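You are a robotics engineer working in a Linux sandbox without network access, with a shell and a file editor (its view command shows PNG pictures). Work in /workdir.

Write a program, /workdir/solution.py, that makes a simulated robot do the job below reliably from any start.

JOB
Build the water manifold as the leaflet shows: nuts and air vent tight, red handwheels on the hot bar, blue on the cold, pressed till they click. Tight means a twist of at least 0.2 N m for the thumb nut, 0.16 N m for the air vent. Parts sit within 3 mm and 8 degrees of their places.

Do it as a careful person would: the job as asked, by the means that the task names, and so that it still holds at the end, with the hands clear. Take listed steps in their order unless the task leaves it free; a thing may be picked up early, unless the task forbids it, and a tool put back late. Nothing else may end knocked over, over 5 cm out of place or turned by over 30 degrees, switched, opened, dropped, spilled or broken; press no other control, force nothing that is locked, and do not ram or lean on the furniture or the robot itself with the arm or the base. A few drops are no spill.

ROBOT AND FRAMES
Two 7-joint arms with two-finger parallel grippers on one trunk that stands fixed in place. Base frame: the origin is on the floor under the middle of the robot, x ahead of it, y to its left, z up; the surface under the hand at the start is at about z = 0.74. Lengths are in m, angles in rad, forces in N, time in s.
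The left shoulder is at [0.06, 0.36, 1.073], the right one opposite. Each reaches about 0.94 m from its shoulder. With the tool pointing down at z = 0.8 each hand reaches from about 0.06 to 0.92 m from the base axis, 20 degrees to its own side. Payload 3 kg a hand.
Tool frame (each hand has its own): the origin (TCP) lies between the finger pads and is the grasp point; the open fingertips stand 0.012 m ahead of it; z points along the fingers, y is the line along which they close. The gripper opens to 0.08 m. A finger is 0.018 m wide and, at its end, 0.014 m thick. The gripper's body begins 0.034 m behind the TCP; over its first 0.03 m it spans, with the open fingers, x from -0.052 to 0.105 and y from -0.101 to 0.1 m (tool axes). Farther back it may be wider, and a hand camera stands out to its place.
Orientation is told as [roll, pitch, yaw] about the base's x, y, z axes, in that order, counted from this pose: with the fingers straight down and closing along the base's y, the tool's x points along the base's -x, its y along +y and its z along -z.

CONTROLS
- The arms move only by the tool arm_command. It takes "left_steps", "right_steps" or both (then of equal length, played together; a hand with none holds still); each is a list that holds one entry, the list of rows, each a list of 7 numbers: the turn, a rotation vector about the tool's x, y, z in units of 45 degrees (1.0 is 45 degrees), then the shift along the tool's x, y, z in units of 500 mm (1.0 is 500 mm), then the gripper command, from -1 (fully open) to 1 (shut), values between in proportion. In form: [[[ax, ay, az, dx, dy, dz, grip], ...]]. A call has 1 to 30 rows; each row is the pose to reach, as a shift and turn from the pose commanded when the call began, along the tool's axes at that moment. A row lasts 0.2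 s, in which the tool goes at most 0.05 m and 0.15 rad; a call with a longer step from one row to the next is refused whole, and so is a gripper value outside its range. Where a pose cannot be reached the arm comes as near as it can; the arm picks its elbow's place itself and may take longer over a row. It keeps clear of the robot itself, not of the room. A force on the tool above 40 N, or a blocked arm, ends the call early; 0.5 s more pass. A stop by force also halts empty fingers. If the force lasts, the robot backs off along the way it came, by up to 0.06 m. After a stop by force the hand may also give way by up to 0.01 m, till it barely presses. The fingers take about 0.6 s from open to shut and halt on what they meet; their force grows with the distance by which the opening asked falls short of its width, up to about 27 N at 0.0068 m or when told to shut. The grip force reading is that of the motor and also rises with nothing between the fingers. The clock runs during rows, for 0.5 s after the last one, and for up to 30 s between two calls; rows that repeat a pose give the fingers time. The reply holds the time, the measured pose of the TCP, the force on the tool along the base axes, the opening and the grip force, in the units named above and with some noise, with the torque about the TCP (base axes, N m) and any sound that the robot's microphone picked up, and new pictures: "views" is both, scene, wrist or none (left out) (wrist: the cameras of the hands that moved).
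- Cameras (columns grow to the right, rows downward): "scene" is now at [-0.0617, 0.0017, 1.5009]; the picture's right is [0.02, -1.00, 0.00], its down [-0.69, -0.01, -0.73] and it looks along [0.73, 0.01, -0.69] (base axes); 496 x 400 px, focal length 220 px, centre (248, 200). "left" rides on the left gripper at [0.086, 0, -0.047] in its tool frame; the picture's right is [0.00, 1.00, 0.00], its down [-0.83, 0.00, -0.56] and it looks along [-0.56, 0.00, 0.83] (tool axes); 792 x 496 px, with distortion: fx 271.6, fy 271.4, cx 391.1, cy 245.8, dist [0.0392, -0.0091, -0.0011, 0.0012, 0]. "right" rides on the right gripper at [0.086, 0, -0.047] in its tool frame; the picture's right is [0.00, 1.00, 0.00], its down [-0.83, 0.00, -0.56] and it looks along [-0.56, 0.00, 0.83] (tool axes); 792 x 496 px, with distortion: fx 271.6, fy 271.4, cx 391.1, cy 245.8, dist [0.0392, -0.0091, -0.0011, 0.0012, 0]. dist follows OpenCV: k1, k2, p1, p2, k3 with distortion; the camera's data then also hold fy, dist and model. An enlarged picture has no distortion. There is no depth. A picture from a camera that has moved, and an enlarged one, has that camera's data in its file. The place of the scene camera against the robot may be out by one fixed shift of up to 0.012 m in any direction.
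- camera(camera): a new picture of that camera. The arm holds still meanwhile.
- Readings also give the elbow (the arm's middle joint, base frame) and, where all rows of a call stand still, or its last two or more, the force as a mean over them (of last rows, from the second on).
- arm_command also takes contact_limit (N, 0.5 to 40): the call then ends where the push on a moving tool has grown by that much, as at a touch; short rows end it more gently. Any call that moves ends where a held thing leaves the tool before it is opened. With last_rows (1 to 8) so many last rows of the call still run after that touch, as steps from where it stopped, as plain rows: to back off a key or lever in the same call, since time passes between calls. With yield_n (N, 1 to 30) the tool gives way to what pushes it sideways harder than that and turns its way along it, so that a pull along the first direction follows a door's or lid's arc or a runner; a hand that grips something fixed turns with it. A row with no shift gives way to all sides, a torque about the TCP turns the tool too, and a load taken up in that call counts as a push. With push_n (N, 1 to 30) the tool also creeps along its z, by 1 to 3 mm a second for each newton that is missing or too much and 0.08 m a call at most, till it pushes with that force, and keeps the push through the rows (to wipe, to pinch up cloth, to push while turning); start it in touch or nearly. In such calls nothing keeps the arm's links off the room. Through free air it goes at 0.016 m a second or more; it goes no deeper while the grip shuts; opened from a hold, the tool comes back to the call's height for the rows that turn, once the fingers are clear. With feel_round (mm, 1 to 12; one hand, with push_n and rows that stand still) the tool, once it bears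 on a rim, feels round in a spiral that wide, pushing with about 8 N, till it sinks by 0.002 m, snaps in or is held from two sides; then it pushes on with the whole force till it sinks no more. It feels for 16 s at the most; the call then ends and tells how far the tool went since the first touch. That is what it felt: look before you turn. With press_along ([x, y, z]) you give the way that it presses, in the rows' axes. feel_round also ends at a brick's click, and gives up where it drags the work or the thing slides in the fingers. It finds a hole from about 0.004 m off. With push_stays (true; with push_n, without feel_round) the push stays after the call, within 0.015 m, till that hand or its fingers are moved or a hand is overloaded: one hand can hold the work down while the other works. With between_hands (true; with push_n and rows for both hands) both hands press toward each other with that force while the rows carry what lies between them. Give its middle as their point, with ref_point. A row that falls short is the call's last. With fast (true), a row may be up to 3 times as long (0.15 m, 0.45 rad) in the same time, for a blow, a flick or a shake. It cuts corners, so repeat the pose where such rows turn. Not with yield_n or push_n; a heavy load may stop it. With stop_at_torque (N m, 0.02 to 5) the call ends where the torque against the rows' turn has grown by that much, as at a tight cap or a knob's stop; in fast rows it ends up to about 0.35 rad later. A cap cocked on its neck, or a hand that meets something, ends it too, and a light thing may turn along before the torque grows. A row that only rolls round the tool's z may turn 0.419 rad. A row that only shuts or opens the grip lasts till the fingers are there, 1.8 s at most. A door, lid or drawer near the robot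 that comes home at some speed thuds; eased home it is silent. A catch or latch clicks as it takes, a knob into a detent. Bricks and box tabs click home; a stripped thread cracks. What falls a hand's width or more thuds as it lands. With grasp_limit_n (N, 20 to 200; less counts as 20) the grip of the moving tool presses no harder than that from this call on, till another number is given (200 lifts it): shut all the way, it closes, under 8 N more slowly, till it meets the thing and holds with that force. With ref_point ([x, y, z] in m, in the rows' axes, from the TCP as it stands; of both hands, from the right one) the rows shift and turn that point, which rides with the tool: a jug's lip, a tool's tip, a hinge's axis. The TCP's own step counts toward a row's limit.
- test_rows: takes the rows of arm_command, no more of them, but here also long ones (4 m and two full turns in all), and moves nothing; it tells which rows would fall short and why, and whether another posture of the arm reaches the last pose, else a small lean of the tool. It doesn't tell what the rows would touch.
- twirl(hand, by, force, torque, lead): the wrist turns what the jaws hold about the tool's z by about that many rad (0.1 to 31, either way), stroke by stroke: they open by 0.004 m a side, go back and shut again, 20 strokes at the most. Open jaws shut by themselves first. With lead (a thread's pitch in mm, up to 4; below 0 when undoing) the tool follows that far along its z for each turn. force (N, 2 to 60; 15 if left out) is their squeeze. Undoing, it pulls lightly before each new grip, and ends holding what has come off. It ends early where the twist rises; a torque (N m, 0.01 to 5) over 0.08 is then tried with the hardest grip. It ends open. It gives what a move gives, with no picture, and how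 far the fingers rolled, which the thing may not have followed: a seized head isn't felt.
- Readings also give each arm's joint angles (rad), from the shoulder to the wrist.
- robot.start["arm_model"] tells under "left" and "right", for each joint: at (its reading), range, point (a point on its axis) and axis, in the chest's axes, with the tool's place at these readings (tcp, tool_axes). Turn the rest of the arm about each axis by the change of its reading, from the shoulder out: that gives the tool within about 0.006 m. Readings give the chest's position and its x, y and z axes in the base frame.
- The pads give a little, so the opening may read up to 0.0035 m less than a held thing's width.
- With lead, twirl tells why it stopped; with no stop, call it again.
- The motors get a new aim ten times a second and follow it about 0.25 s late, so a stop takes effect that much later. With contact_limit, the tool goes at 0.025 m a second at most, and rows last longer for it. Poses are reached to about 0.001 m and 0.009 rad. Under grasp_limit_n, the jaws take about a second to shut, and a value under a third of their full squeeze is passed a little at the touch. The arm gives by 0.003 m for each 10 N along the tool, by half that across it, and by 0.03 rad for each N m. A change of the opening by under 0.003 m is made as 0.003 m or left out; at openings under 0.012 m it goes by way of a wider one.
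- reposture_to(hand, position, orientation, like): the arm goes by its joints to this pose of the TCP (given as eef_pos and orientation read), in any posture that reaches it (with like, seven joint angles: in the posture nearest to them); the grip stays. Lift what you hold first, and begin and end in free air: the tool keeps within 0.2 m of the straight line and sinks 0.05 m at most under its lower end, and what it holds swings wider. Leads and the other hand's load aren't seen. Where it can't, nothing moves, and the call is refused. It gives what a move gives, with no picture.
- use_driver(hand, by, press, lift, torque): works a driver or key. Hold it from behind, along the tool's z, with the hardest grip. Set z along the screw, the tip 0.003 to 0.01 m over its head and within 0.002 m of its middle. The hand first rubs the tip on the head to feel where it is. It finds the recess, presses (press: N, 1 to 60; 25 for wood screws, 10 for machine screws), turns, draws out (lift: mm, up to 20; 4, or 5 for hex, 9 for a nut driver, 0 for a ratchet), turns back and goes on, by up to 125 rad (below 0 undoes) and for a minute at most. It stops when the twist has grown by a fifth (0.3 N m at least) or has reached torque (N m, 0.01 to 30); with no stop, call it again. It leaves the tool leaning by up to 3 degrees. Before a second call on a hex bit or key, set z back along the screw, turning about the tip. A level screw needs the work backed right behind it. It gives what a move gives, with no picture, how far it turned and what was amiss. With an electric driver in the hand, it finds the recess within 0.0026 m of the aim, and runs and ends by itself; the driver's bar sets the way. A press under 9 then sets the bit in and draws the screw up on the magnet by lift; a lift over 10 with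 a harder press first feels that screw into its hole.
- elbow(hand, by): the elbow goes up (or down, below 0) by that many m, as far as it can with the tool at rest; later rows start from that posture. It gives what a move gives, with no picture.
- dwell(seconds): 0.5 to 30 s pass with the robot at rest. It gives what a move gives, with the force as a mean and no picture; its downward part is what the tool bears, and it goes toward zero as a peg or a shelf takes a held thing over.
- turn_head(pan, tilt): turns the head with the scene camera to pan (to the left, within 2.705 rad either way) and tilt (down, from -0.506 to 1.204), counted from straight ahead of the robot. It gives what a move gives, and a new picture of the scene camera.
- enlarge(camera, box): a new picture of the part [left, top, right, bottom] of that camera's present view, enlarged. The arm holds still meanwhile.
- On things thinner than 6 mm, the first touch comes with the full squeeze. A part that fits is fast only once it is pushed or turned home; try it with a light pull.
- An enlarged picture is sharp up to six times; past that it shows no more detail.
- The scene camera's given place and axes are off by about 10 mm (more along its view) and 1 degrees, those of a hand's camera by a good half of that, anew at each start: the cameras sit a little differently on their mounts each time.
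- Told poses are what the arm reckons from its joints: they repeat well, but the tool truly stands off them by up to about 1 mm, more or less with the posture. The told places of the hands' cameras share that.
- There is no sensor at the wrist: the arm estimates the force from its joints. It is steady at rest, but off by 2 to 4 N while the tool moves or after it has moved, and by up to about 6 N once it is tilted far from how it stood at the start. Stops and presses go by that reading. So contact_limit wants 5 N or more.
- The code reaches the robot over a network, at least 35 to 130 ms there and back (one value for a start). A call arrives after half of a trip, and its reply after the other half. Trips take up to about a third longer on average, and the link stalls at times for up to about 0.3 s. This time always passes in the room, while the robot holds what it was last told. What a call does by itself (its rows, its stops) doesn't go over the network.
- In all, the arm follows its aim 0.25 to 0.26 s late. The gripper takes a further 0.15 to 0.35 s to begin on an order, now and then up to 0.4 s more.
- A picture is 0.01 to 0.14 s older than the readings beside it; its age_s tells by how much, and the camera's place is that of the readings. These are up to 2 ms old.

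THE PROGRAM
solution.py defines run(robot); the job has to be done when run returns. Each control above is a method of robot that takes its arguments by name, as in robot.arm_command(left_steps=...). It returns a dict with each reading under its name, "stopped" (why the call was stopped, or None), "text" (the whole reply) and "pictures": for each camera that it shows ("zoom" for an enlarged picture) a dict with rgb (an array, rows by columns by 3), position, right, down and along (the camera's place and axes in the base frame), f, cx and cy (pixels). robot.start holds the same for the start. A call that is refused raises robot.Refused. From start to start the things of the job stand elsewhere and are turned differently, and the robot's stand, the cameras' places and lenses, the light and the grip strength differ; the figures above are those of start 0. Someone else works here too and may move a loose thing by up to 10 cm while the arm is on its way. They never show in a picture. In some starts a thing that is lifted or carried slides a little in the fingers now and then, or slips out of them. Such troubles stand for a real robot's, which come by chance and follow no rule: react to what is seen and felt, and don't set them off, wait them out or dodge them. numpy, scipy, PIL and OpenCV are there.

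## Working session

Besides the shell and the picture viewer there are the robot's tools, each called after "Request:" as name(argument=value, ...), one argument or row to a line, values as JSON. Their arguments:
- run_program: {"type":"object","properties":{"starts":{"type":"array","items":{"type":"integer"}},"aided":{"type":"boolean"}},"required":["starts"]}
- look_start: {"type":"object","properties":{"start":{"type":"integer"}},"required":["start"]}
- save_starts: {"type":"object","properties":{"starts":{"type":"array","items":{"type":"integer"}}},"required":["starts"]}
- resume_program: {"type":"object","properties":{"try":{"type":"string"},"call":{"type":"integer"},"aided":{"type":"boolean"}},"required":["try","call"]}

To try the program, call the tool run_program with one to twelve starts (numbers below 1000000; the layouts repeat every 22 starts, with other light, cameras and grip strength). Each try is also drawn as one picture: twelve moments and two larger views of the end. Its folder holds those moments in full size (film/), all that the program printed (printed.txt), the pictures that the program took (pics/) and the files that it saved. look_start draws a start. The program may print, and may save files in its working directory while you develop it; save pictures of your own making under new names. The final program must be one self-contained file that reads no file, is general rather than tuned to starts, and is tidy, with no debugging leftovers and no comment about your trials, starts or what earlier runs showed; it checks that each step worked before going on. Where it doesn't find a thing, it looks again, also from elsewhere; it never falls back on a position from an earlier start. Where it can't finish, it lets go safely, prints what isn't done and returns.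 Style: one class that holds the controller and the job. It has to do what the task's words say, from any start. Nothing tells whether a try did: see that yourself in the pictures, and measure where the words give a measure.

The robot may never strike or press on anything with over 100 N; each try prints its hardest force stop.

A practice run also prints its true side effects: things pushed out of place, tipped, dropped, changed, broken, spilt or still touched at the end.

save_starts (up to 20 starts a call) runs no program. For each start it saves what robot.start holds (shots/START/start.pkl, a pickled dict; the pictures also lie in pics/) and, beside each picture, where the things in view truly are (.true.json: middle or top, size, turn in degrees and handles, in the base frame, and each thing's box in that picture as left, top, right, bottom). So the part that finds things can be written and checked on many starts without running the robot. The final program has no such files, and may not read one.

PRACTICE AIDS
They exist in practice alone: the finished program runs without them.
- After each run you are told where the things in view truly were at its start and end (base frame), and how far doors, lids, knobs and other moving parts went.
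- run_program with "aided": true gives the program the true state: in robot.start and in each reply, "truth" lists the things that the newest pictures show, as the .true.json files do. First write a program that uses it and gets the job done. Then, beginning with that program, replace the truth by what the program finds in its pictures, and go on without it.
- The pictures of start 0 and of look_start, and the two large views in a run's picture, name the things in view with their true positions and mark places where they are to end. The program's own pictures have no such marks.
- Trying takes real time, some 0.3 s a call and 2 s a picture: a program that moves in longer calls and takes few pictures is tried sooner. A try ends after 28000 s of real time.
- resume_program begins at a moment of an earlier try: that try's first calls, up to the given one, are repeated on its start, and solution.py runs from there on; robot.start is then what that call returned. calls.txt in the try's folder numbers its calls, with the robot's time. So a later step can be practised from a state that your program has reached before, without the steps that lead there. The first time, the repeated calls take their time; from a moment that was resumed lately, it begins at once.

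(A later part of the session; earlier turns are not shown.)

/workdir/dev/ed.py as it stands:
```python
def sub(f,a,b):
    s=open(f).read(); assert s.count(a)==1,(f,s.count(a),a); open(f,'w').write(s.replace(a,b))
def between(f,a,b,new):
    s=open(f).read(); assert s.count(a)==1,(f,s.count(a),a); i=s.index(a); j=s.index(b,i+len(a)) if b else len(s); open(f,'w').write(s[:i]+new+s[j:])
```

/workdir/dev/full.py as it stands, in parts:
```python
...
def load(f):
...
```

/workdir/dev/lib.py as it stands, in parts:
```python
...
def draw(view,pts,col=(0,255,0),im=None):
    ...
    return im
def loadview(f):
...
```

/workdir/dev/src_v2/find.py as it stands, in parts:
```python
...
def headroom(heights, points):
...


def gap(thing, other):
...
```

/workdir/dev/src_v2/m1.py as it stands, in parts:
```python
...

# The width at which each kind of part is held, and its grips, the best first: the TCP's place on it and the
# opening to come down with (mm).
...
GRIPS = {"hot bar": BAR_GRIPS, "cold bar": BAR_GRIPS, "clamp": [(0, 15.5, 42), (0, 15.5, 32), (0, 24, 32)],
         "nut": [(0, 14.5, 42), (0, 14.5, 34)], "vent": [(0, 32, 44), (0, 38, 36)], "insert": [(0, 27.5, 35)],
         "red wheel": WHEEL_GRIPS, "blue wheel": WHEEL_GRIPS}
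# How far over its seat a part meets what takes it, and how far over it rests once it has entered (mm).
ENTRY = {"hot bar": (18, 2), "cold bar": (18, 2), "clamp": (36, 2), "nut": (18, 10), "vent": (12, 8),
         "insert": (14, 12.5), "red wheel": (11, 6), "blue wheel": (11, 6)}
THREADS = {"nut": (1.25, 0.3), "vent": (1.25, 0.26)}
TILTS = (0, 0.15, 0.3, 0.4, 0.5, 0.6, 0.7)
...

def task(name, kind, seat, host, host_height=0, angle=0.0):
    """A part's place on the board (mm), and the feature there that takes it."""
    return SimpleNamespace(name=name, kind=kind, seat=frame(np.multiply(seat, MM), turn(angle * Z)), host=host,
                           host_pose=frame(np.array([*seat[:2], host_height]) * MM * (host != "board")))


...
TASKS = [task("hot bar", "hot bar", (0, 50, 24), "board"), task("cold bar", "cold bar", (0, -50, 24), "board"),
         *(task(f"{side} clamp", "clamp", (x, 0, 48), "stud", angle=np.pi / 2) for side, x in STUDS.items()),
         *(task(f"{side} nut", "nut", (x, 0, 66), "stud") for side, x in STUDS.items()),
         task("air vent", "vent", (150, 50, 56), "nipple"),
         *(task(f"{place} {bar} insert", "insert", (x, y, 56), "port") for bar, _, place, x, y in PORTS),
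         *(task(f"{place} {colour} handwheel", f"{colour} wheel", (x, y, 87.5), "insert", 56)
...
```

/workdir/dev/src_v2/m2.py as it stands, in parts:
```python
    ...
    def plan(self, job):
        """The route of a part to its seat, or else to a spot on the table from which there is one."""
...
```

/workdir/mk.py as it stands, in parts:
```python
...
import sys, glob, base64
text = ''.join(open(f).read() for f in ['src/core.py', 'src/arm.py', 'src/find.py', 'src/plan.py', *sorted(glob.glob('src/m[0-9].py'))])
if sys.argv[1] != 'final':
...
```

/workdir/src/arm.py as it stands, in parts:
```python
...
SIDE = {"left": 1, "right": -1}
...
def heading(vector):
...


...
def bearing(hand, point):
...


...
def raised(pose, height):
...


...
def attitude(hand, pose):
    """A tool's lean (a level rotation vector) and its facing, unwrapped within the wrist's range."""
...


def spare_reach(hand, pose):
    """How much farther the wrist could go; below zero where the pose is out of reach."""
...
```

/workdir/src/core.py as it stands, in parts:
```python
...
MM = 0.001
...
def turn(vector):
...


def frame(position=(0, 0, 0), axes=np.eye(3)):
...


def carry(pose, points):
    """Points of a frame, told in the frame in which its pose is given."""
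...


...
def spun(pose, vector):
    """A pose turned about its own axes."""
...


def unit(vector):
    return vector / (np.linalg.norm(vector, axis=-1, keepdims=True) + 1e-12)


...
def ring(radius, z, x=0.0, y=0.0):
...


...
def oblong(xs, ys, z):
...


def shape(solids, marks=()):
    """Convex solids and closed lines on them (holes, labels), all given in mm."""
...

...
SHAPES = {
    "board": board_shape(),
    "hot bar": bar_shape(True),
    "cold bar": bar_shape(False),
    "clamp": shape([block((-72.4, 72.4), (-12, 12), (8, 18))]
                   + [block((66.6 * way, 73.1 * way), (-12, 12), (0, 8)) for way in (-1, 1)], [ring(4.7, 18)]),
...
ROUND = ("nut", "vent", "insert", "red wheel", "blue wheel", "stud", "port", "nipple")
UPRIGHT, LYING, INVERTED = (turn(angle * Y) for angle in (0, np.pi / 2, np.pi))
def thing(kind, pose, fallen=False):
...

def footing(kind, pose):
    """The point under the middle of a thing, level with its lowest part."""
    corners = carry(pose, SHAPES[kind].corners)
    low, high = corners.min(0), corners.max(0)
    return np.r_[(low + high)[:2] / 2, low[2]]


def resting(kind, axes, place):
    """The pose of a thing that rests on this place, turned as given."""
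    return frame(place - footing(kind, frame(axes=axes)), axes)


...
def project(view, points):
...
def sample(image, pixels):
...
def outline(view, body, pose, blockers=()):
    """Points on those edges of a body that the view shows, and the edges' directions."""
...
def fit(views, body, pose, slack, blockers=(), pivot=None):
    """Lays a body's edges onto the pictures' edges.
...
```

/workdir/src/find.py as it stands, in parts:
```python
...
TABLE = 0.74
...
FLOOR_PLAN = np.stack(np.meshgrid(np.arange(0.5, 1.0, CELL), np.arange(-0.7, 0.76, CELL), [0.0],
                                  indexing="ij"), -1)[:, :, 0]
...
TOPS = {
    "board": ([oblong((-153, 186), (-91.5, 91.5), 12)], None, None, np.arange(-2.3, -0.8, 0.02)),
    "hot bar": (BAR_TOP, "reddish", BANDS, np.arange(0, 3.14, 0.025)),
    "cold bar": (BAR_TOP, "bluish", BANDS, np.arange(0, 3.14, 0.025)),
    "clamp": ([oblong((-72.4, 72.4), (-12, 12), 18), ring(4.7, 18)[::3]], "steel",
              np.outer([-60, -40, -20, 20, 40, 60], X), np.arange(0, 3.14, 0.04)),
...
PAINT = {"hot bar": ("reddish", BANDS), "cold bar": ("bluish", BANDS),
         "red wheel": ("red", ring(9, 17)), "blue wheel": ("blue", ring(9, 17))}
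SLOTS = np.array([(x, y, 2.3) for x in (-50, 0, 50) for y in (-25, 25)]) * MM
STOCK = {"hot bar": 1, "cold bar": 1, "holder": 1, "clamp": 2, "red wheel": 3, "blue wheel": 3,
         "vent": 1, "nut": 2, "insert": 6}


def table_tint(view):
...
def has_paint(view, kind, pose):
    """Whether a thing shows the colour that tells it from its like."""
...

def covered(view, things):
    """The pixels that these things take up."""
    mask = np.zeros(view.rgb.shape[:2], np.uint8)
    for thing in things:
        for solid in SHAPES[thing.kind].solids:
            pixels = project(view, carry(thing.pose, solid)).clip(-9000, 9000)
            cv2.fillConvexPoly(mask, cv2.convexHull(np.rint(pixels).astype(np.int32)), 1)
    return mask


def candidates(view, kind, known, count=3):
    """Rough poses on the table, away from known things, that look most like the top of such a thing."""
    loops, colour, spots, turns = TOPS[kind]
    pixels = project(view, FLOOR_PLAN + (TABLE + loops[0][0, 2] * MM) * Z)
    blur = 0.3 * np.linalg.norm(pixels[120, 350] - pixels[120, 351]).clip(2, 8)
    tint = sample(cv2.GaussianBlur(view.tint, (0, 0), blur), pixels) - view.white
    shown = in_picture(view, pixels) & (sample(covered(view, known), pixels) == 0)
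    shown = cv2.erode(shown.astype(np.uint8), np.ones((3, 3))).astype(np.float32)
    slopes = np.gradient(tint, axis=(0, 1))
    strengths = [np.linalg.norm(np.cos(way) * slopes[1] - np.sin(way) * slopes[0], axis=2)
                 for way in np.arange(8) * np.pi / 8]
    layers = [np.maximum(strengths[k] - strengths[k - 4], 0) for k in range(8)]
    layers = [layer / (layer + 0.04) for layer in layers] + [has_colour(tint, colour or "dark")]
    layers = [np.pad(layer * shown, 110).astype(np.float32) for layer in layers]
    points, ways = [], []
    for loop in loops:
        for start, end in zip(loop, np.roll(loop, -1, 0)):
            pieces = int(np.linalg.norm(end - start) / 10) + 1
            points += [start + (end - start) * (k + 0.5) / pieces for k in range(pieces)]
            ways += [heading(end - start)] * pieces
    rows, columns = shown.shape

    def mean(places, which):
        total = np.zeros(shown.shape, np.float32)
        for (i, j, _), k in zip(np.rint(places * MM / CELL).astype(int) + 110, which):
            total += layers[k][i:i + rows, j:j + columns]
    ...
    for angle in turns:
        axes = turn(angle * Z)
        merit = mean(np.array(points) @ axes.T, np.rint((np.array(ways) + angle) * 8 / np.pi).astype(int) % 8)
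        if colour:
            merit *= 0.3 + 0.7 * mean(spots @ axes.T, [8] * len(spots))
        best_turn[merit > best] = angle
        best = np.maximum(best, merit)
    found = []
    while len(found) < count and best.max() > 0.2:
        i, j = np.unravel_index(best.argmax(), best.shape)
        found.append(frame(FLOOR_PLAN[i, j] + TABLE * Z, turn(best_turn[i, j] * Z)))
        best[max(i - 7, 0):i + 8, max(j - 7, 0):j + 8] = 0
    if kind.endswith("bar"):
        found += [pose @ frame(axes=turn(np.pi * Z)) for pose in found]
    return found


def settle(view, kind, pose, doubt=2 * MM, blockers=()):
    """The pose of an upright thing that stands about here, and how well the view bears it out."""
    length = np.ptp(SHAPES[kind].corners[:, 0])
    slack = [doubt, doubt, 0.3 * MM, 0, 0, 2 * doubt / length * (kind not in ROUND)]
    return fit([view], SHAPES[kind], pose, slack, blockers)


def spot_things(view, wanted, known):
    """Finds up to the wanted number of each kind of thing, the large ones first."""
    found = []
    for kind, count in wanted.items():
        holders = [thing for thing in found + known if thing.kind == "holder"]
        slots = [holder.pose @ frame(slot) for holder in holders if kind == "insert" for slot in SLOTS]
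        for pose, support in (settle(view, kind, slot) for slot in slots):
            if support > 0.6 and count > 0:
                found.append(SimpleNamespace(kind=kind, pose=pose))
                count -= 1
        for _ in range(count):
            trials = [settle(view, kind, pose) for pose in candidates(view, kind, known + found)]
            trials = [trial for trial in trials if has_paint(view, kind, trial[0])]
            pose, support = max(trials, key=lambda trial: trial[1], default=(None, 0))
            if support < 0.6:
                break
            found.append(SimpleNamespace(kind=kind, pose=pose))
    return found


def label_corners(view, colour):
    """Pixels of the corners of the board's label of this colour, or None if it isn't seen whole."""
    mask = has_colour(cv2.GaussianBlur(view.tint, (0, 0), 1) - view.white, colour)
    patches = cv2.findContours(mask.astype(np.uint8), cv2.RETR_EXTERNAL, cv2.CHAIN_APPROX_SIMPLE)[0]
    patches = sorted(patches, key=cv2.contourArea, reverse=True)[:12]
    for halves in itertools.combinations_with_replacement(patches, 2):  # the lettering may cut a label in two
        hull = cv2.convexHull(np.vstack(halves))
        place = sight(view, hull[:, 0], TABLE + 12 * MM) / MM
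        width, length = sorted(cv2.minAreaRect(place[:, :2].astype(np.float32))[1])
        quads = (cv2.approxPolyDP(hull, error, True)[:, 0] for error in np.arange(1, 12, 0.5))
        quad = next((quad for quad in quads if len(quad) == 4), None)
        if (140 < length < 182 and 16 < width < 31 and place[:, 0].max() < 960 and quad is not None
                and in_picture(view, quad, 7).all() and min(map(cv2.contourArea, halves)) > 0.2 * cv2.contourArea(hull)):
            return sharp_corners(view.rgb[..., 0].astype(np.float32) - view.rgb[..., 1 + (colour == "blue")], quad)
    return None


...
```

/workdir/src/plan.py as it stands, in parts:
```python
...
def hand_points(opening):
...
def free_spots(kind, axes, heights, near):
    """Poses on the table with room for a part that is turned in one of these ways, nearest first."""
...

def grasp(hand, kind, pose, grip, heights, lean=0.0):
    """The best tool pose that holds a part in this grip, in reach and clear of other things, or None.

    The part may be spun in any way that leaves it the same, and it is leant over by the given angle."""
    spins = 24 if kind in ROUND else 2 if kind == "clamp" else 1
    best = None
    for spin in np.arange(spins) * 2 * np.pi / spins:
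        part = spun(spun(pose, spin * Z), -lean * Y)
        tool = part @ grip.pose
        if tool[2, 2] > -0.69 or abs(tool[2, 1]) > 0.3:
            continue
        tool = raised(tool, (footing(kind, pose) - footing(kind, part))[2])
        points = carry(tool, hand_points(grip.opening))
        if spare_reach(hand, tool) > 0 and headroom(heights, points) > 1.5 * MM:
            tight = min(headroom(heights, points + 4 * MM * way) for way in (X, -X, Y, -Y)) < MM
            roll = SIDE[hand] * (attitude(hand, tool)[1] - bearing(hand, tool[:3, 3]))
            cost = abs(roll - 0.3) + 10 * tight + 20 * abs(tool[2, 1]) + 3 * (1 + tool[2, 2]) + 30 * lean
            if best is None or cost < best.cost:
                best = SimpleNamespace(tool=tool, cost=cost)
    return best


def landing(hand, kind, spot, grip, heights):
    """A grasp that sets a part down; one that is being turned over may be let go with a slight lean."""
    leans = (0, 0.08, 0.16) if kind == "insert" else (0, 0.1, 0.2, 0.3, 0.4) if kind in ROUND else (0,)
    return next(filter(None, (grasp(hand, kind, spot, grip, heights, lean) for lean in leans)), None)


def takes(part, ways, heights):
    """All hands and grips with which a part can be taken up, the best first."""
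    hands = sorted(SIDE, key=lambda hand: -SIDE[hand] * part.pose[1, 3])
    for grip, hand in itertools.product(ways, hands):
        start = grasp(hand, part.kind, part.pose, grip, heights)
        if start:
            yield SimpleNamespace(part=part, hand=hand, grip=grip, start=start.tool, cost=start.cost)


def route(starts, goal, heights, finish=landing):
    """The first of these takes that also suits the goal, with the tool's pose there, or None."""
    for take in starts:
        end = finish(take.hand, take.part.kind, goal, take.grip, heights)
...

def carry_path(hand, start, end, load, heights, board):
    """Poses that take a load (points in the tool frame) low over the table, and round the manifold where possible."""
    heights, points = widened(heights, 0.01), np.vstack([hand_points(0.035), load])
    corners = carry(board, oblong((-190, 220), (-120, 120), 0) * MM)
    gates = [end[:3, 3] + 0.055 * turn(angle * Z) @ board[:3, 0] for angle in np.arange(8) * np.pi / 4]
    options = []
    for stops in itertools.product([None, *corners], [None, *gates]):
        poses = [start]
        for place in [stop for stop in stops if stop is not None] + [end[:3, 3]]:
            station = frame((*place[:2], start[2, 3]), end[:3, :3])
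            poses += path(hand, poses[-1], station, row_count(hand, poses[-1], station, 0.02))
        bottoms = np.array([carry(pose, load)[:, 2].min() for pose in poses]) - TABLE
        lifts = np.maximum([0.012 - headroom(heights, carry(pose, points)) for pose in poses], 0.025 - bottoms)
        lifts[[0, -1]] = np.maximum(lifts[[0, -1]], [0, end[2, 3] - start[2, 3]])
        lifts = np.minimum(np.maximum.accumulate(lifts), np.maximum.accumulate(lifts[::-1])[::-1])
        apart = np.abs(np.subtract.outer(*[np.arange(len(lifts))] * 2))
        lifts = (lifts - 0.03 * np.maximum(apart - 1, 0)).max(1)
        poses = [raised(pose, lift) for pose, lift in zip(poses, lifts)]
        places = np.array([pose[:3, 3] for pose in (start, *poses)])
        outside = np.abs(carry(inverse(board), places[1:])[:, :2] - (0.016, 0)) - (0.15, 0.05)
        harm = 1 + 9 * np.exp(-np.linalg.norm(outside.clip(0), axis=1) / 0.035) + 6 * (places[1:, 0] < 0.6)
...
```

```bash
cd /workdir
python3 - <<'E'
exec(open('dev/ed.py').read())
f='src/find.py'
sub(f,'''"red wheel": ("red", ring(9, 17)), "blue wheel": ("blue", ring(9, 17))}''','''"red wheel": ("red", ring(8, 11)), "blue wheel": ("blue", ring(8, 11))}''')
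sub(f,'''         "vent": 1, "nut": 2, "insert": 6}
''','''         "vent": 1, "nut": 2, "insert": 6}
LEVELS = np.array([0, 13, 35, 58]) * MM
''')
between(f,'def covered(','    blur = 0.3','''def covered(view, things, level):
    """The pixels that these things take up, as far as they stand out over a level."""
    mask = np.zeros(view.rgb.shape[:2], np.uint8)
    for solid in (carry(each.pose, solid) for each in things for solid in SHAPES[each.kind].solids):
        if solid[:, 2].max() > TABLE + level + 3 * MM:
            pixels = project(view, solid).clip(-9000, 9000)
            cv2.fillConvexPoly(mask, cv2.convexHull(np.rint(pixels).astype(np.int32)), 1)
    return mask


def side_of(kind, pose):
    """What a round part that lies in this pose shows from above, told as in TOPS."""
    solids = [carry(pose, solid) / MM for solid in SHAPES[kind].solids]
    loops = [oblong(*np.c_[solid.min(0), solid.max(0)][:2], pose[2, 3] / MM) for solid in solids]
    spots = (loops[0] + loops[0].mean(0)) / 2
    return loops, "brass" if kind == "vent" else TOPS[kind][1], spots, np.arange(0, 6.28, 0.15)


def candidates(view, kind, known, level=0.0, lying=False):
    """Rough poses on a level over the table, away from known things, that look most like such a thing."""
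    stance = resting(kind, LYING, 0 * Z) if lying else frame()
    loops, colour, spots, turns = side_of(kind, stance) if lying else TOPS[kind]
    pixels = project(view, FLOOR_PLAN + (TABLE + level + loops[0][0, 2] * MM) * Z)
''')
sub(f,'sample(covered(view, known), pixels)','sample(covered(view, known, level), pixels)')
sub(f,'len(found) < count and','len(found) < 3 and')
sub(f,'found.append(frame(FLOOR_PLAN[i, j] + TABLE * Z, turn(best_turn[i, j] * Z)))','found.append(frame(FLOOR_PLAN[i, j] + (TABLE + level) * Z, turn(best_turn[i, j] * Z)) @ stance)')
sub(f,'found += [pose @ frame(axes=turn(np.pi * Z)) for pose in found]','found += [spun(pose, np.pi * Z) for pose in found]')
between(f,'def settle(','def label_corners(','''def settle(view, kind, pose, doubt=2 * MM, blockers=()):
    """The pose of a thing that rests about here, and how well the view bears it out."""
    swivel = 2 * doubt / extent(kind) * (kind not in ROUND or abs(pose[2, 2]) < 0.9)
    return fit([view], SHAPES[kind], pose, [doubt, doubt, 0.3 * MM, 0, 0, swivel], blockers, frame(middle_of(kind, pose)))


def spot_things(view, wanted, known, earlier):
    """Finds the wanted number of each kind of thing, the large ones first.

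    For those that the view doesn't show, the places where they were seen earlier are kept."""
    found = []
    for kind, count in wanted.items():
        slots = [each.pose @ frame(slot) for each in found if (kind, each.kind) == ("insert", "holder") for slot in SLOTS]
        poses = [pose for pose, support in (settle(view, kind, slot) for slot in slots) if support > 0.6]
        while len(poses) < count:
            trials = [settle(view, kind, pose) for pose in candidates(view, kind, known + found + [thing(kind, pose) for pose in poses])]
            trials = [(pose, support) for pose, support in trials if support > 0.6 and has_paint(view, kind, pose)]
            if not trials:
                break
            poses.append(max(trials, key=lambda trial: trial[1])[0])
        unseen = [each.pose for each in earlier if each.kind == kind and all(gap(each.pose, pose) > 0.02 for pose in poses)]
        poses += sorted(unseen, key=lambda pose: -gap(pose, view.camera))
        found += [thing(kind, pose) for pose in poses[:count]]
    return found


def strays(view, kind, known, seat):
    """Where a part that has got away may have come to rest: groups of rough poses, the likeliest first."""
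    poses = [pose for level in LEVELS for lying in {False, kind in ROUND}
             for pose in candidates(view, kind, known, level, lying)]
    trials = [settle(view, kind, pose) for pose in poses] + [settle(view, kind, seat, blockers=screens(known))]
    groups = []
    for pose, support in sorted(trials, key=lambda trial: -trial[1]):
        if support > 0.3 and has_paint(view, kind, pose):
            ray = unit(middle_of(kind, pose) - view.eye)
            group = next((group for group in groups if np.linalg.norm(group.ray - ray) < 0.04), None)
            if group is None:
                groups.append(group := SimpleNamespace(ray=ray, poses=[]))
            group.poses.append(pose)
    return [group.poses for group in groups]


def recognise(views, kind, guesses, blockers):
    """The pose near these rough ones, either way up and perhaps aslant, that close views bear out best."""
    body, sway, trials = SHAPES[kind], 5 * MM / extent(kind), []
    for guess, flip in itertools.product(guesses, (0, np.pi) if kind in ROUND else (0,)):
        middle = middle_of(kind, guess)
        pose = spun(guess, flip * Y)
        pose = frame(middle - middle_of(kind, pose)) @ pose
        pose, support = fit(views, body, pose, [3 * MM, 3 * MM, 5 * MM, 0, 0, sway], blockers, frame(middle))
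        slanted, slanted_support = fit(views, body, pose, [2 * MM] * 3 + [sway] * 3, blockers, frame(middle))
        if slanted_support > support + 0.08:
            pose, support = slanted, slanted_support - 0.08
        # Upside down, a wheel differs only by its bore, which an upright one's outline doesn't test.
        trials.append((pose, support + 0.1 * (pose[2, 2] < -0.7 and kind.endswith("wheel"))))
    pose, support = max(trials, key=lambda trial: trial[1])
    clearance = footing(kind, pose)[2] - TABLE
    return raised(pose, -clearance * (clearance < 2 * MM)), support


''')
f='src/core.py'
between(f,'def footing(','def resting(','''def screens(things):
    """These things, as what may hide another from a camera."""
    return [(SHAPES[each.kind], each.pose, 0.0) for each in things]


def extent(kind):
    return np.ptp(SHAPES[kind].corners, axis=0).max()


def middle_of(kind, pose):
    corners = carry(pose, SHAPES[kind].corners)
    return (corners.min(0) + corners.max(0)) / 2


def footing(kind, pose):
    """The point under the middle of a thing, level with its lowest part."""
    return np.r_[middle_of(kind, pose)[:2], carry(pose, SHAPES[kind].corners)[:, 2].min()]


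''')
sub(f,'''def unit(vector):''','''def gap(pose, other):
    """How far apart two poses are, seen from above."""
    return np.linalg.norm((pose - other)[:2, 3])


def unit(vector):''')
f='src/plan.py'
between(f,'def grasp(','def carry_path(','''def grasp(hand, kind, pose, grip, heights, lean=0.0):
    """The best tool pose that holds a part in this grip, in reach and clear of other things, or None.

    The part may be spun in any way that leaves it the same, and it is leant over by the given angle."""
    options, leaning = [], frame(axes=turn(-lean * Y))
    for spin in SPINS if kind in ROUND else SPINS[::12 if kind == "clamp" else 24]:
        part = pose @ spin @ leaning
        tool = part @ grip.pose
        if tool[2, 2] > -0.69 or abs(tool[2, 1]) > 0.3:
            continue
        tool = raised(tool, (footing(kind, pose) - footing(kind, part))[2])
        points = carry(tool, hand_points(grip.opening))
        if spare_reach(hand, tool) > 0 and headroom(heights, points) > 1.5 * MM:
            tight = min(headroom(heights, points + 4 * MM * way) for way in (X, -X, Y, -Y)) < MM
            roll = SIDE[hand] * (attitude(hand, tool)[1] - bearing(hand, tool[:3, 3]))
            cost = abs(roll - 0.3) + 10 * tight + 20 * abs(tool[2, 1]) + 3 * (1 + tool[2, 2]) + 30 * lean
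            options.append(SimpleNamespace(tool=tool, cost=cost))
    return min(options, key=lambda option: option.cost, default=None)


def takes(part, ways, heights):
    """The hands and grips with which a part can be taken up, the best first."""
    hands = sorted(SIDE, key=lambda hand: -SIDE[hand] * part.pose[1, 3])
    for grip, hand in itertools.product(ways, hands):
        start = grasp(hand, part.kind, part.pose, grip, heights)
        if start:
            yield SimpleNamespace(part=part, hand=hand, grip=grip, start=start.tool, cost=start.cost)


def route(starts, goal, heights, leans=(0,)):
    """The first of these takes that also suits the goal, with the tool's pose there, or None."""
    for lean, take in ((lean, take) for lean in leans for take in starts):
        end = grasp(take.hand, take.part.kind, goal, take.grip, heights, lean)
        if end:
            return SimpleNamespace(**{**vars(take), "cost": take.cost + end.cost, "end": end.tool, "goal": goal})
    return None


def routes_to_table(starts, heights, lying=False):
    """Routes on which a part comes to rest on a free spot of the table nearby."""
    part = starts[0].part
    near = footing(part.kind, part.pose)
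    if part.kind in ROUND:
        near[0] = 0.7
        ways = [turn(angle * Z) @ LYING for angle in (np.pi, 2.2, -2.2)] if lying else [UPRIGHT]
    else:
        ways = [turn(angle * Z) for angle in (heading(part.pose[:3, 0]), 0, np.pi / 2)]
    spots = itertools.islice(free_spots(part.kind, ways, heights, near), 300)
    return filter(None, (route(starts, spot, heights, LEANS.get(part.kind, (0,))) for spot in spots))


def first_leg(part, seat, now, later, stops):
    """The first leg of a part's way to its seat, with so many stops on the table, or None.

    now and later are the heights of the other things at this leg's start and for all that follows."""
    fitting, spare = GRIPS[part.kind]
    if not stops:
        return route(takes(part, fitting, later), seat, later)
    starts = list(takes(part, fitting + spare, now))
    legs = routes_to_table(starts, later, lying=stops > 1) if starts else ()
    legs = (leg for leg in legs if first_leg(thing(part.kind, leg.goal), seat, later, later, stops - 1))
    return min(itertools.islice(legs, 5), key=lambda leg: leg.cost, default=None)


''')
sub(f,'''

def grasp(''','''# A part that is being turned over may be let go with a lean from which it rights itself.
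LEANS = {"insert": (0, 0.08, 0.16), "vent": (0, 0.1, 0.2, 0.3), "nut": (0, 0.2, 0.4),
         "red wheel": (0, 0.2, 0.4), "blue wheel": (0, 0.2, 0.4)}
SPINS = [frame(axes=turn(step * np.pi / 12 * Z)) for step in range(24)]


def grasp(''')
f='src/m1.py'
between(f,'# The width at which','# How far over its seat','''# The places over which a hand's camera looks down on the table.
LOOKOUTS = [(0.75, 0.37), (0.75, -0.28), (0.72, 0.06), (0.68, 0.26), (0.68, -0.17), (0.8, 0.5), (0.8, -0.42)]
''')
between(f,'THREADS = ','def task(','''# The pitch (mm) of a part's thread, and the twist to tighten it with (N m).
THREADS = {"nut": (1.25, 0.3), "vent": (1.25, 0.26)}
# The height on a part of the face on which the fingertips press or feel (mm).
FACES = {"nut": 13.9, "vent": 40, "insert": 25.7, "red wheel": 17, "blue wheel": 17}


''')
E
cat > dev/t_stray.py <<'E'
exec(open('/workdir/dev/lib.py').read())
np.set_printoptions(precision=3, suppress=True, linewidth=200)
exec(open('/workdir/src/plan.py').read())
exec(open('/workdir/src/m1.py').read())
v=loadview('runs/021_start8/view_0505.pkl')
import glob
st=pickle.load(open(sorted(glob.glob('runs/021_start8/state_*crash.pkl'))[0],'rb'))
done=[j for j in TASKS if j.name in [d.name for d in st['done']]]
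asm=[thing('board',st['board'])]+[thing(j.kind,st['board']@j.seat) for j in done]
print(len(done),[(t.kind) for t in st['loose']])
known=asm+[thing(t.kind,t.pose) for t in st['loose']]
t0=time.time()
g=strays(v,'insert',known,raised(st['board']@TASKS[len(done)].seat,.007))
print(time.time()-t0)
for ps in g[:5]:
    print([(middle_of('insert',p).round(3).tolist(),p[:3,2].round(1).tolist(),round(float(settle(v,'insert',p)[1]),2)) for p in ps[:4]])
E
OMP_NUM_THREADS=1 python3 dev/t_stray.py
```

```text
12 ['holder', 'red wheel', 'red wheel', 'red wheel', 'blue wheel', 'blue wheel', 'blue wheel']
2.145263433456421
[([0.763, 0.282, 0.796], [0.0, 0.0, 1.0], 0.56), ([0.772, 0.276, 0.764], [-0.8, -0.6, 0.0], 0.53), ([0.774, 0.27, 0.751], [1.0, -0.1, 0.0], 0.53), ([0.763, 0.288, 0.819], [0.0, 0.0, 1.0], 0.44)]
[([0.749, 0.216, 0.809], [0.0, -1.0, 0.0], 0.45), ([0.749, 0.224, 0.819], [0.0, 0.0, 1.0], 0.37)]
[([0.66, 0.223, 0.819], [0.0, 0.0, 1.0], 0.43), ([0.657, 0.213, 0.809], [0.0, -1.0, 0.0], 0.27)]
[([0.783, 0.489, 0.774], [0.0, 0.0, 1.0], 0.41), ([0.781, 0.482, 0.796], [0.0, 0.0, 1.0], 0.37)]
[([0.791, 0.43, 0.786], [-1.0, -0.1, 0.0], 0.39)]
```

```bash
cd /workdir; cat >> dev/t_stray.py <<'E'
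ims=[]
for p in g[0][:4]:
    c=project(v,middle_of('insert',p)).astype(int)
    im=draw(v,outline(v,SHAPES['insert'],p)[0][::6]) if len(ims) else v.rgb.copy()
    ims.append(cv2.resize(im[c[1]-40:c[1]+40,c[0]-40:c[0]+40],None,fx=3,fy=3,interpolation=cv2.INTER_CUBIC))
cv2.imwrite('v/a.png',np.vstack([v.rgb[:, :792],np.pad(np.hstack(ims)[:,:792],((0,0),(0,0),(0,0)))])[...,::-1])
print(v.rgb.shape)
E
OMP_NUM_THREADS=1 python3 dev/t_stray.py | tail -1
```

```text
(498, 792, 3)
```

View /workdir/v/a.png

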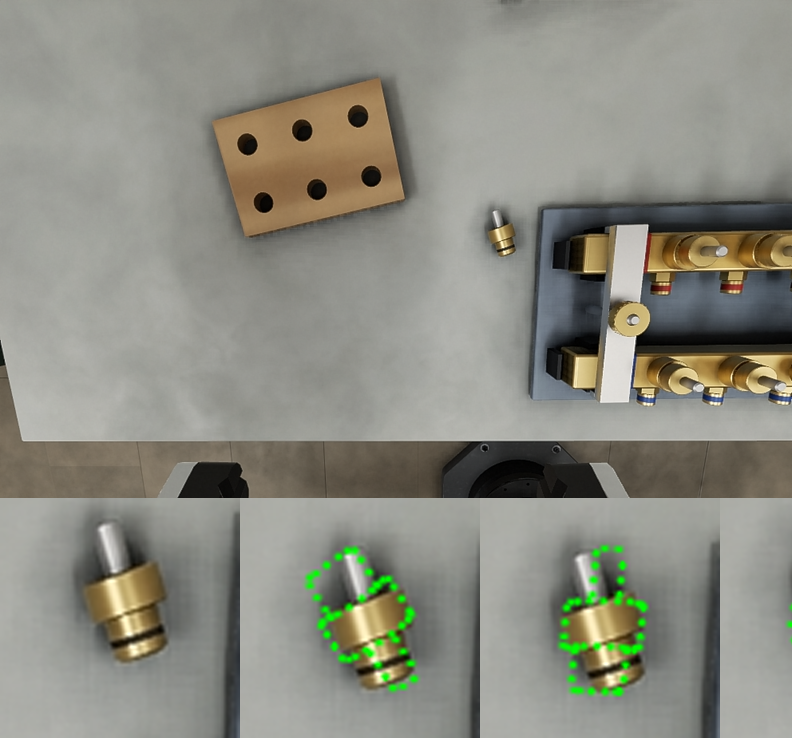

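```bash
cd /workdir; python3 - <<'E'
exec(open('dev/ed.py').read())
f='src/find.py'
sub(f,'pieces = int(np.linalg.norm(end - start) / 10) + 1','pieces = int(np.linalg.norm(end - start) / (3 if lying else 10)) + 1')
E
OMP_NUM_THREADS=1 python3 dev/t_stray.py | head -4; for s in 3 5 13; do grep -E "DROP|TRUTH" runs/022_start$s/log.txt | cut -c1-60 | head -30 | tr '\n' ';' | cut -c1-900; echo; ls runs/022_start$s | grep -E "view_(drop|end)|state" | tr '\n' ' '; echo; done; grep TRUTH runs/022_start3/log.txt | tail -3
```

```text
12 ['holder', 'red wheel', 'red wheel', 'red wheel', 'blue wheel', 'blue wheel', 'blue wheel']
1.9703302383422852
[([0.773, 0.27, 0.751], [0.9, 0.3, 0.0], 0.79), ([0.773, 0.274, 0.764], [0.9, 0.3, 0.0], 0.63), ([0.763, 0.282, 0.796], [0.0, 0.0, 1.0], 0.56), ([0.773, 0.281, 0.786], [0.9, 0.4, 0.0], 0.53)]
[([0.668, 0.222, 0.809], [0.0, -1.0, 0.0], 0.57), ([0.66, 0.223, 0.819], [0.0, 0.0, 1.0], 0.43)]
[171] DROP right nut 2 6;[173] TRUTH [('manifold mounting board', [0.705, 0.043, 0.78;[185] DROP air vent 2 7;[187] TRUTH [('manifold mounting board', [0.705, 0.043, 0.78;[200] DROP left hot insert 7 7;[202] TRUTH [('manifold mounting board', [0.705, 0.043, 0.78;[214] DROP right hot insert 8 12;[216] TRUTH [('manifold mounting board', [0.705, 0.043, 0.78;[228] DROP left cold insert 7 11;[230] TRUTH [('manifold mounting board', [0.705, 0.043, 0.78;[242] DROP right cold insert 7 11;[244] TRUTH [('manifold mounting board', [0.705, 0.043, 0.78;[257] DROP left red handwheel 10 11;[259] TRUTH [('manifold mounting board', [0.705, 0.043, 0.78;[271] DROP right red handwheel 7 7;[273] TRUTH [('manifold mounting board', [0.705, 0.043, 0.78;[285] DROP left blue handwheel 14 14;[287] TRUTH [('manifold mounting board', [0.705, 0.043, 0.78;[299] DROP right blue handwheel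 6 8;[301] TRUTH [('manifold mou

state_0309_end.pkl view_drop0173.pkl view_drop0187.pkl view_drop0202.pkl view_drop0216.pkl view_drop0230.pkl view_drop0244.pkl view_drop0259.pkl view_drop0273.pkl view_drop0287.pkl view_drop0301.pkl view_end0304.pkl view_end0306.pkl view_end0309.pkl 
[189] DROP right nut 7 9;[191] TRUTH [('manifold mounting board', [0.704, 0.059, 0.78;[219] DROP left hot insert 1 7;[221] TRUTH [('manifold mounting board', [0.704, 0.059, 0.78;[233] DROP right hot insert 6 12;[235] TRUTH [('manifold mounting board', [0.704, 0.059, 0.78;[247] DROP left cold insert 0 8;[249] TRUTH [('manifold mounting board', [0.704, 0.059, 0.78;[261] DROP right cold insert 6 13;[263] TRUTH [('manifold mounting board', [0.704, 0.059, 0.78;[276] DROP left red handwheel 6 12;[278] TRUTH [('manifold mounting board', [0.704, 0.059, 0.78;[302] DROP left blue handwheel 8 15;[304] TRUTH [('manifold mounting board', [0.704, 0.059, 0.78;[316] DROP right blue handwheel 9 13;[318] TRUTH [('manifold mounting board', [0.704, 0.059, 0.78;[321] TRUTH [('manifold mounting board', [0.704, 0.059, 0.78;[323] TRUTH [('manifold mounting board', [0.704, 0.059, 0.78;[326] TRUTH [('manifold mou

state_0326_end.pkl view_drop0191.pkl view_drop0221.pkl view_drop0235.pkl view_drop0249.pkl view_drop0263.pkl view_drop0278.pkl view_drop0304.pkl view_drop0318.pkl view_end0321.pkl view_end0323.pkl view_end0326.pkl 
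[156] DROP right nut 6 8;[158] TRUTH [('manifold mounting board', [0.704, 0.054, 0.78;[170] DROP air vent 5 6;[172] TRUTH [('manifold mounting board', [0.704, 0.054, 0.78;[185] DROP left hot insert 6 9;[187] TRUTH [('manifold mounting board', [0.704, 0.054, 0.78;[199] DROP right hot insert 11 11;[201] TRUTH [('manifold mounting board', [0.704, 0.054, 0.78;[213] DROP left cold insert 8 8;[215] TRUTH [('manifold mounting board', [0.704, 0.054, 0.78;[227] DROP right cold insert 12 13;[229] TRUTH [('manifold mounting board', [0.704, 0.054, 0.78;[242] DROP left red handwheel 10 10;[244] TRUTH [('manifold mounting board', [0.704, 0.054, 0.78;[256] DROP right red handwheel 2 8;[258] TRUTH [('manifold mounting board', [0.704, 0.054, 0.78;[270] DROP left blue handwheel 6 12;[272] TRUTH [('manifold mounting board', [0.704, 0.054, 0.78;[284] DROP right blue handwheel 7 8;[286] TRUTH [('manifold mou

state_0294_end.pkl view_drop0158.pkl view_drop0172.pkl view_drop0187.pkl view_drop0201.pkl view_drop0215.pkl view_drop0229.pkl view_drop0244.pkl view_drop0258.pkl view_drop0272.pkl view_drop0286.pkl view_end0289.pkl view_end0291.pkl view_end0294.pkl 
[304] TRUTH [('manifold mounting board', [0.705, 0.043, 0.782], -88.0, 0), ('hot manifold bar', [0.746, 0.043, 0.787], -89.0, 0), ('valve insert', [0.738, 0.223, 0.753], 155.0, 73), ('valve insert', [0.816, 0.155, 0.751], 78.0, 90), ('valve insert', [0.816, 0.123, 0.753], 168.0, 75), ('cold manifold bar', [0.646, 0.042, 0.787], -88.0, 0), ('valve insert', [0.863, 0.477, 0.763], -105.0, 0), ('valve insert', [0.851, 0.428, 0.763], -105.0, 0), ('valve insert', [0.704, 0.147, 0.764], 69.0, 76), ('clamp bar', [0.708, -0.045, 0.797], -88.0, 0), ('clamp bar', [0.702, 0.165, 0.797], -87.0, 0), ('red handwheel', [0.772, -0.045, 0.814], -39.0, 0), ('red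 handwheel', [0.754, 0.06, 0.818], -94.0, 0), ('red handwheel', [0.91, -0.31, 0.748], -62.0, 0), ('blue handwheel', [0.722, -0.068, 0.76], -109.0, 180), ('blue handwheel', [0.853, -0.337, 0.748], -81.0, 0)]
[306] TRUTH [('manifold mounting board', [0.705, 0.043, 0.782], -88.0, 0), ('hot manifold bar', [0.746, 0.043, 0.787], -89.0, 0), ('valve insert', [0.738, 0.223, 0.753], 155.0, 73), ('valve insert', [0.816, 0.155, 0.751], 78.0, 90), ('valve insert', [0.816, 0.123, 0.753], 168.0, 75), ('cold manifold bar', [0.646, 0.042, 0.787], -88.0, 0), ('valve insert', [0.863, 0.477, 0.763], -105.0, 0), ('valve insert', [0.851, 0.428, 0.763], -105.0, 0), ('valve insert', [0.704, 0.147, 0.764], 69.0, 76), ('clamp bar', [0.708, -0.045, 0.797], -88.0, 0), ('clamp bar', [0.702, 0.165, 0.797], -87.0, 0), ('red handwheel', [0.772, -0.045, 0.814], -39.0, 0), ('red handwheel', [0.754, 0.06, 0.818], -94.0, 0), ('red handwheel', [0.91, -0.31, 0.748], -62.0, 0), ('blue handwheel', [0.722, -0.068, 0.76], -109.0, 180), ('blue handwheel', [0.853, -0.337, 0.748], -81.0, 0)]
[309] TRUTH [('manifold mounting board', [0.705, 0.043, 0.782], -88.0, 0), ('hot manifold bar', [0.746, 0.043, 0.787], -89.0, 0), ('valve insert', [0.738, 0.223, 0.753], 155.0, 73), ('valve insert', [0.816, 0.155, 0.751], 78.0, 90), ('valve insert', [0.816, 0.123, 0.753], 168.0, 75), ('cold manifold bar', [0.646, 0.042, 0.787], -88.0, 0), ('valve insert', [0.863, 0.477, 0.763], -105.0, 0), ('valve insert', [0.851, 0.428, 0.763], -105.0, 0), ('valve insert', [0.704, 0.147, 0.764], 69.0, 76), ('clamp bar', [0.708, -0.045, 0.797], -88.0, 0), ('clamp bar', [0.702, 0.165, 0.797], -87.0, 0), ('red handwheel', [0.772, -0.045, 0.814], -39.0, 0), ('red handwheel', [0.754, 0.06, 0.818], -94.0, 0), ('red handwheel', [0.91, -0.31, 0.748],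 -62.0, 0), ('blue handwheel', [0.722, -0.068, 0.76], -109.0, 180), ('blue handwheel', [0.853, -0.337, 0.748], -81.0, 0)]
```

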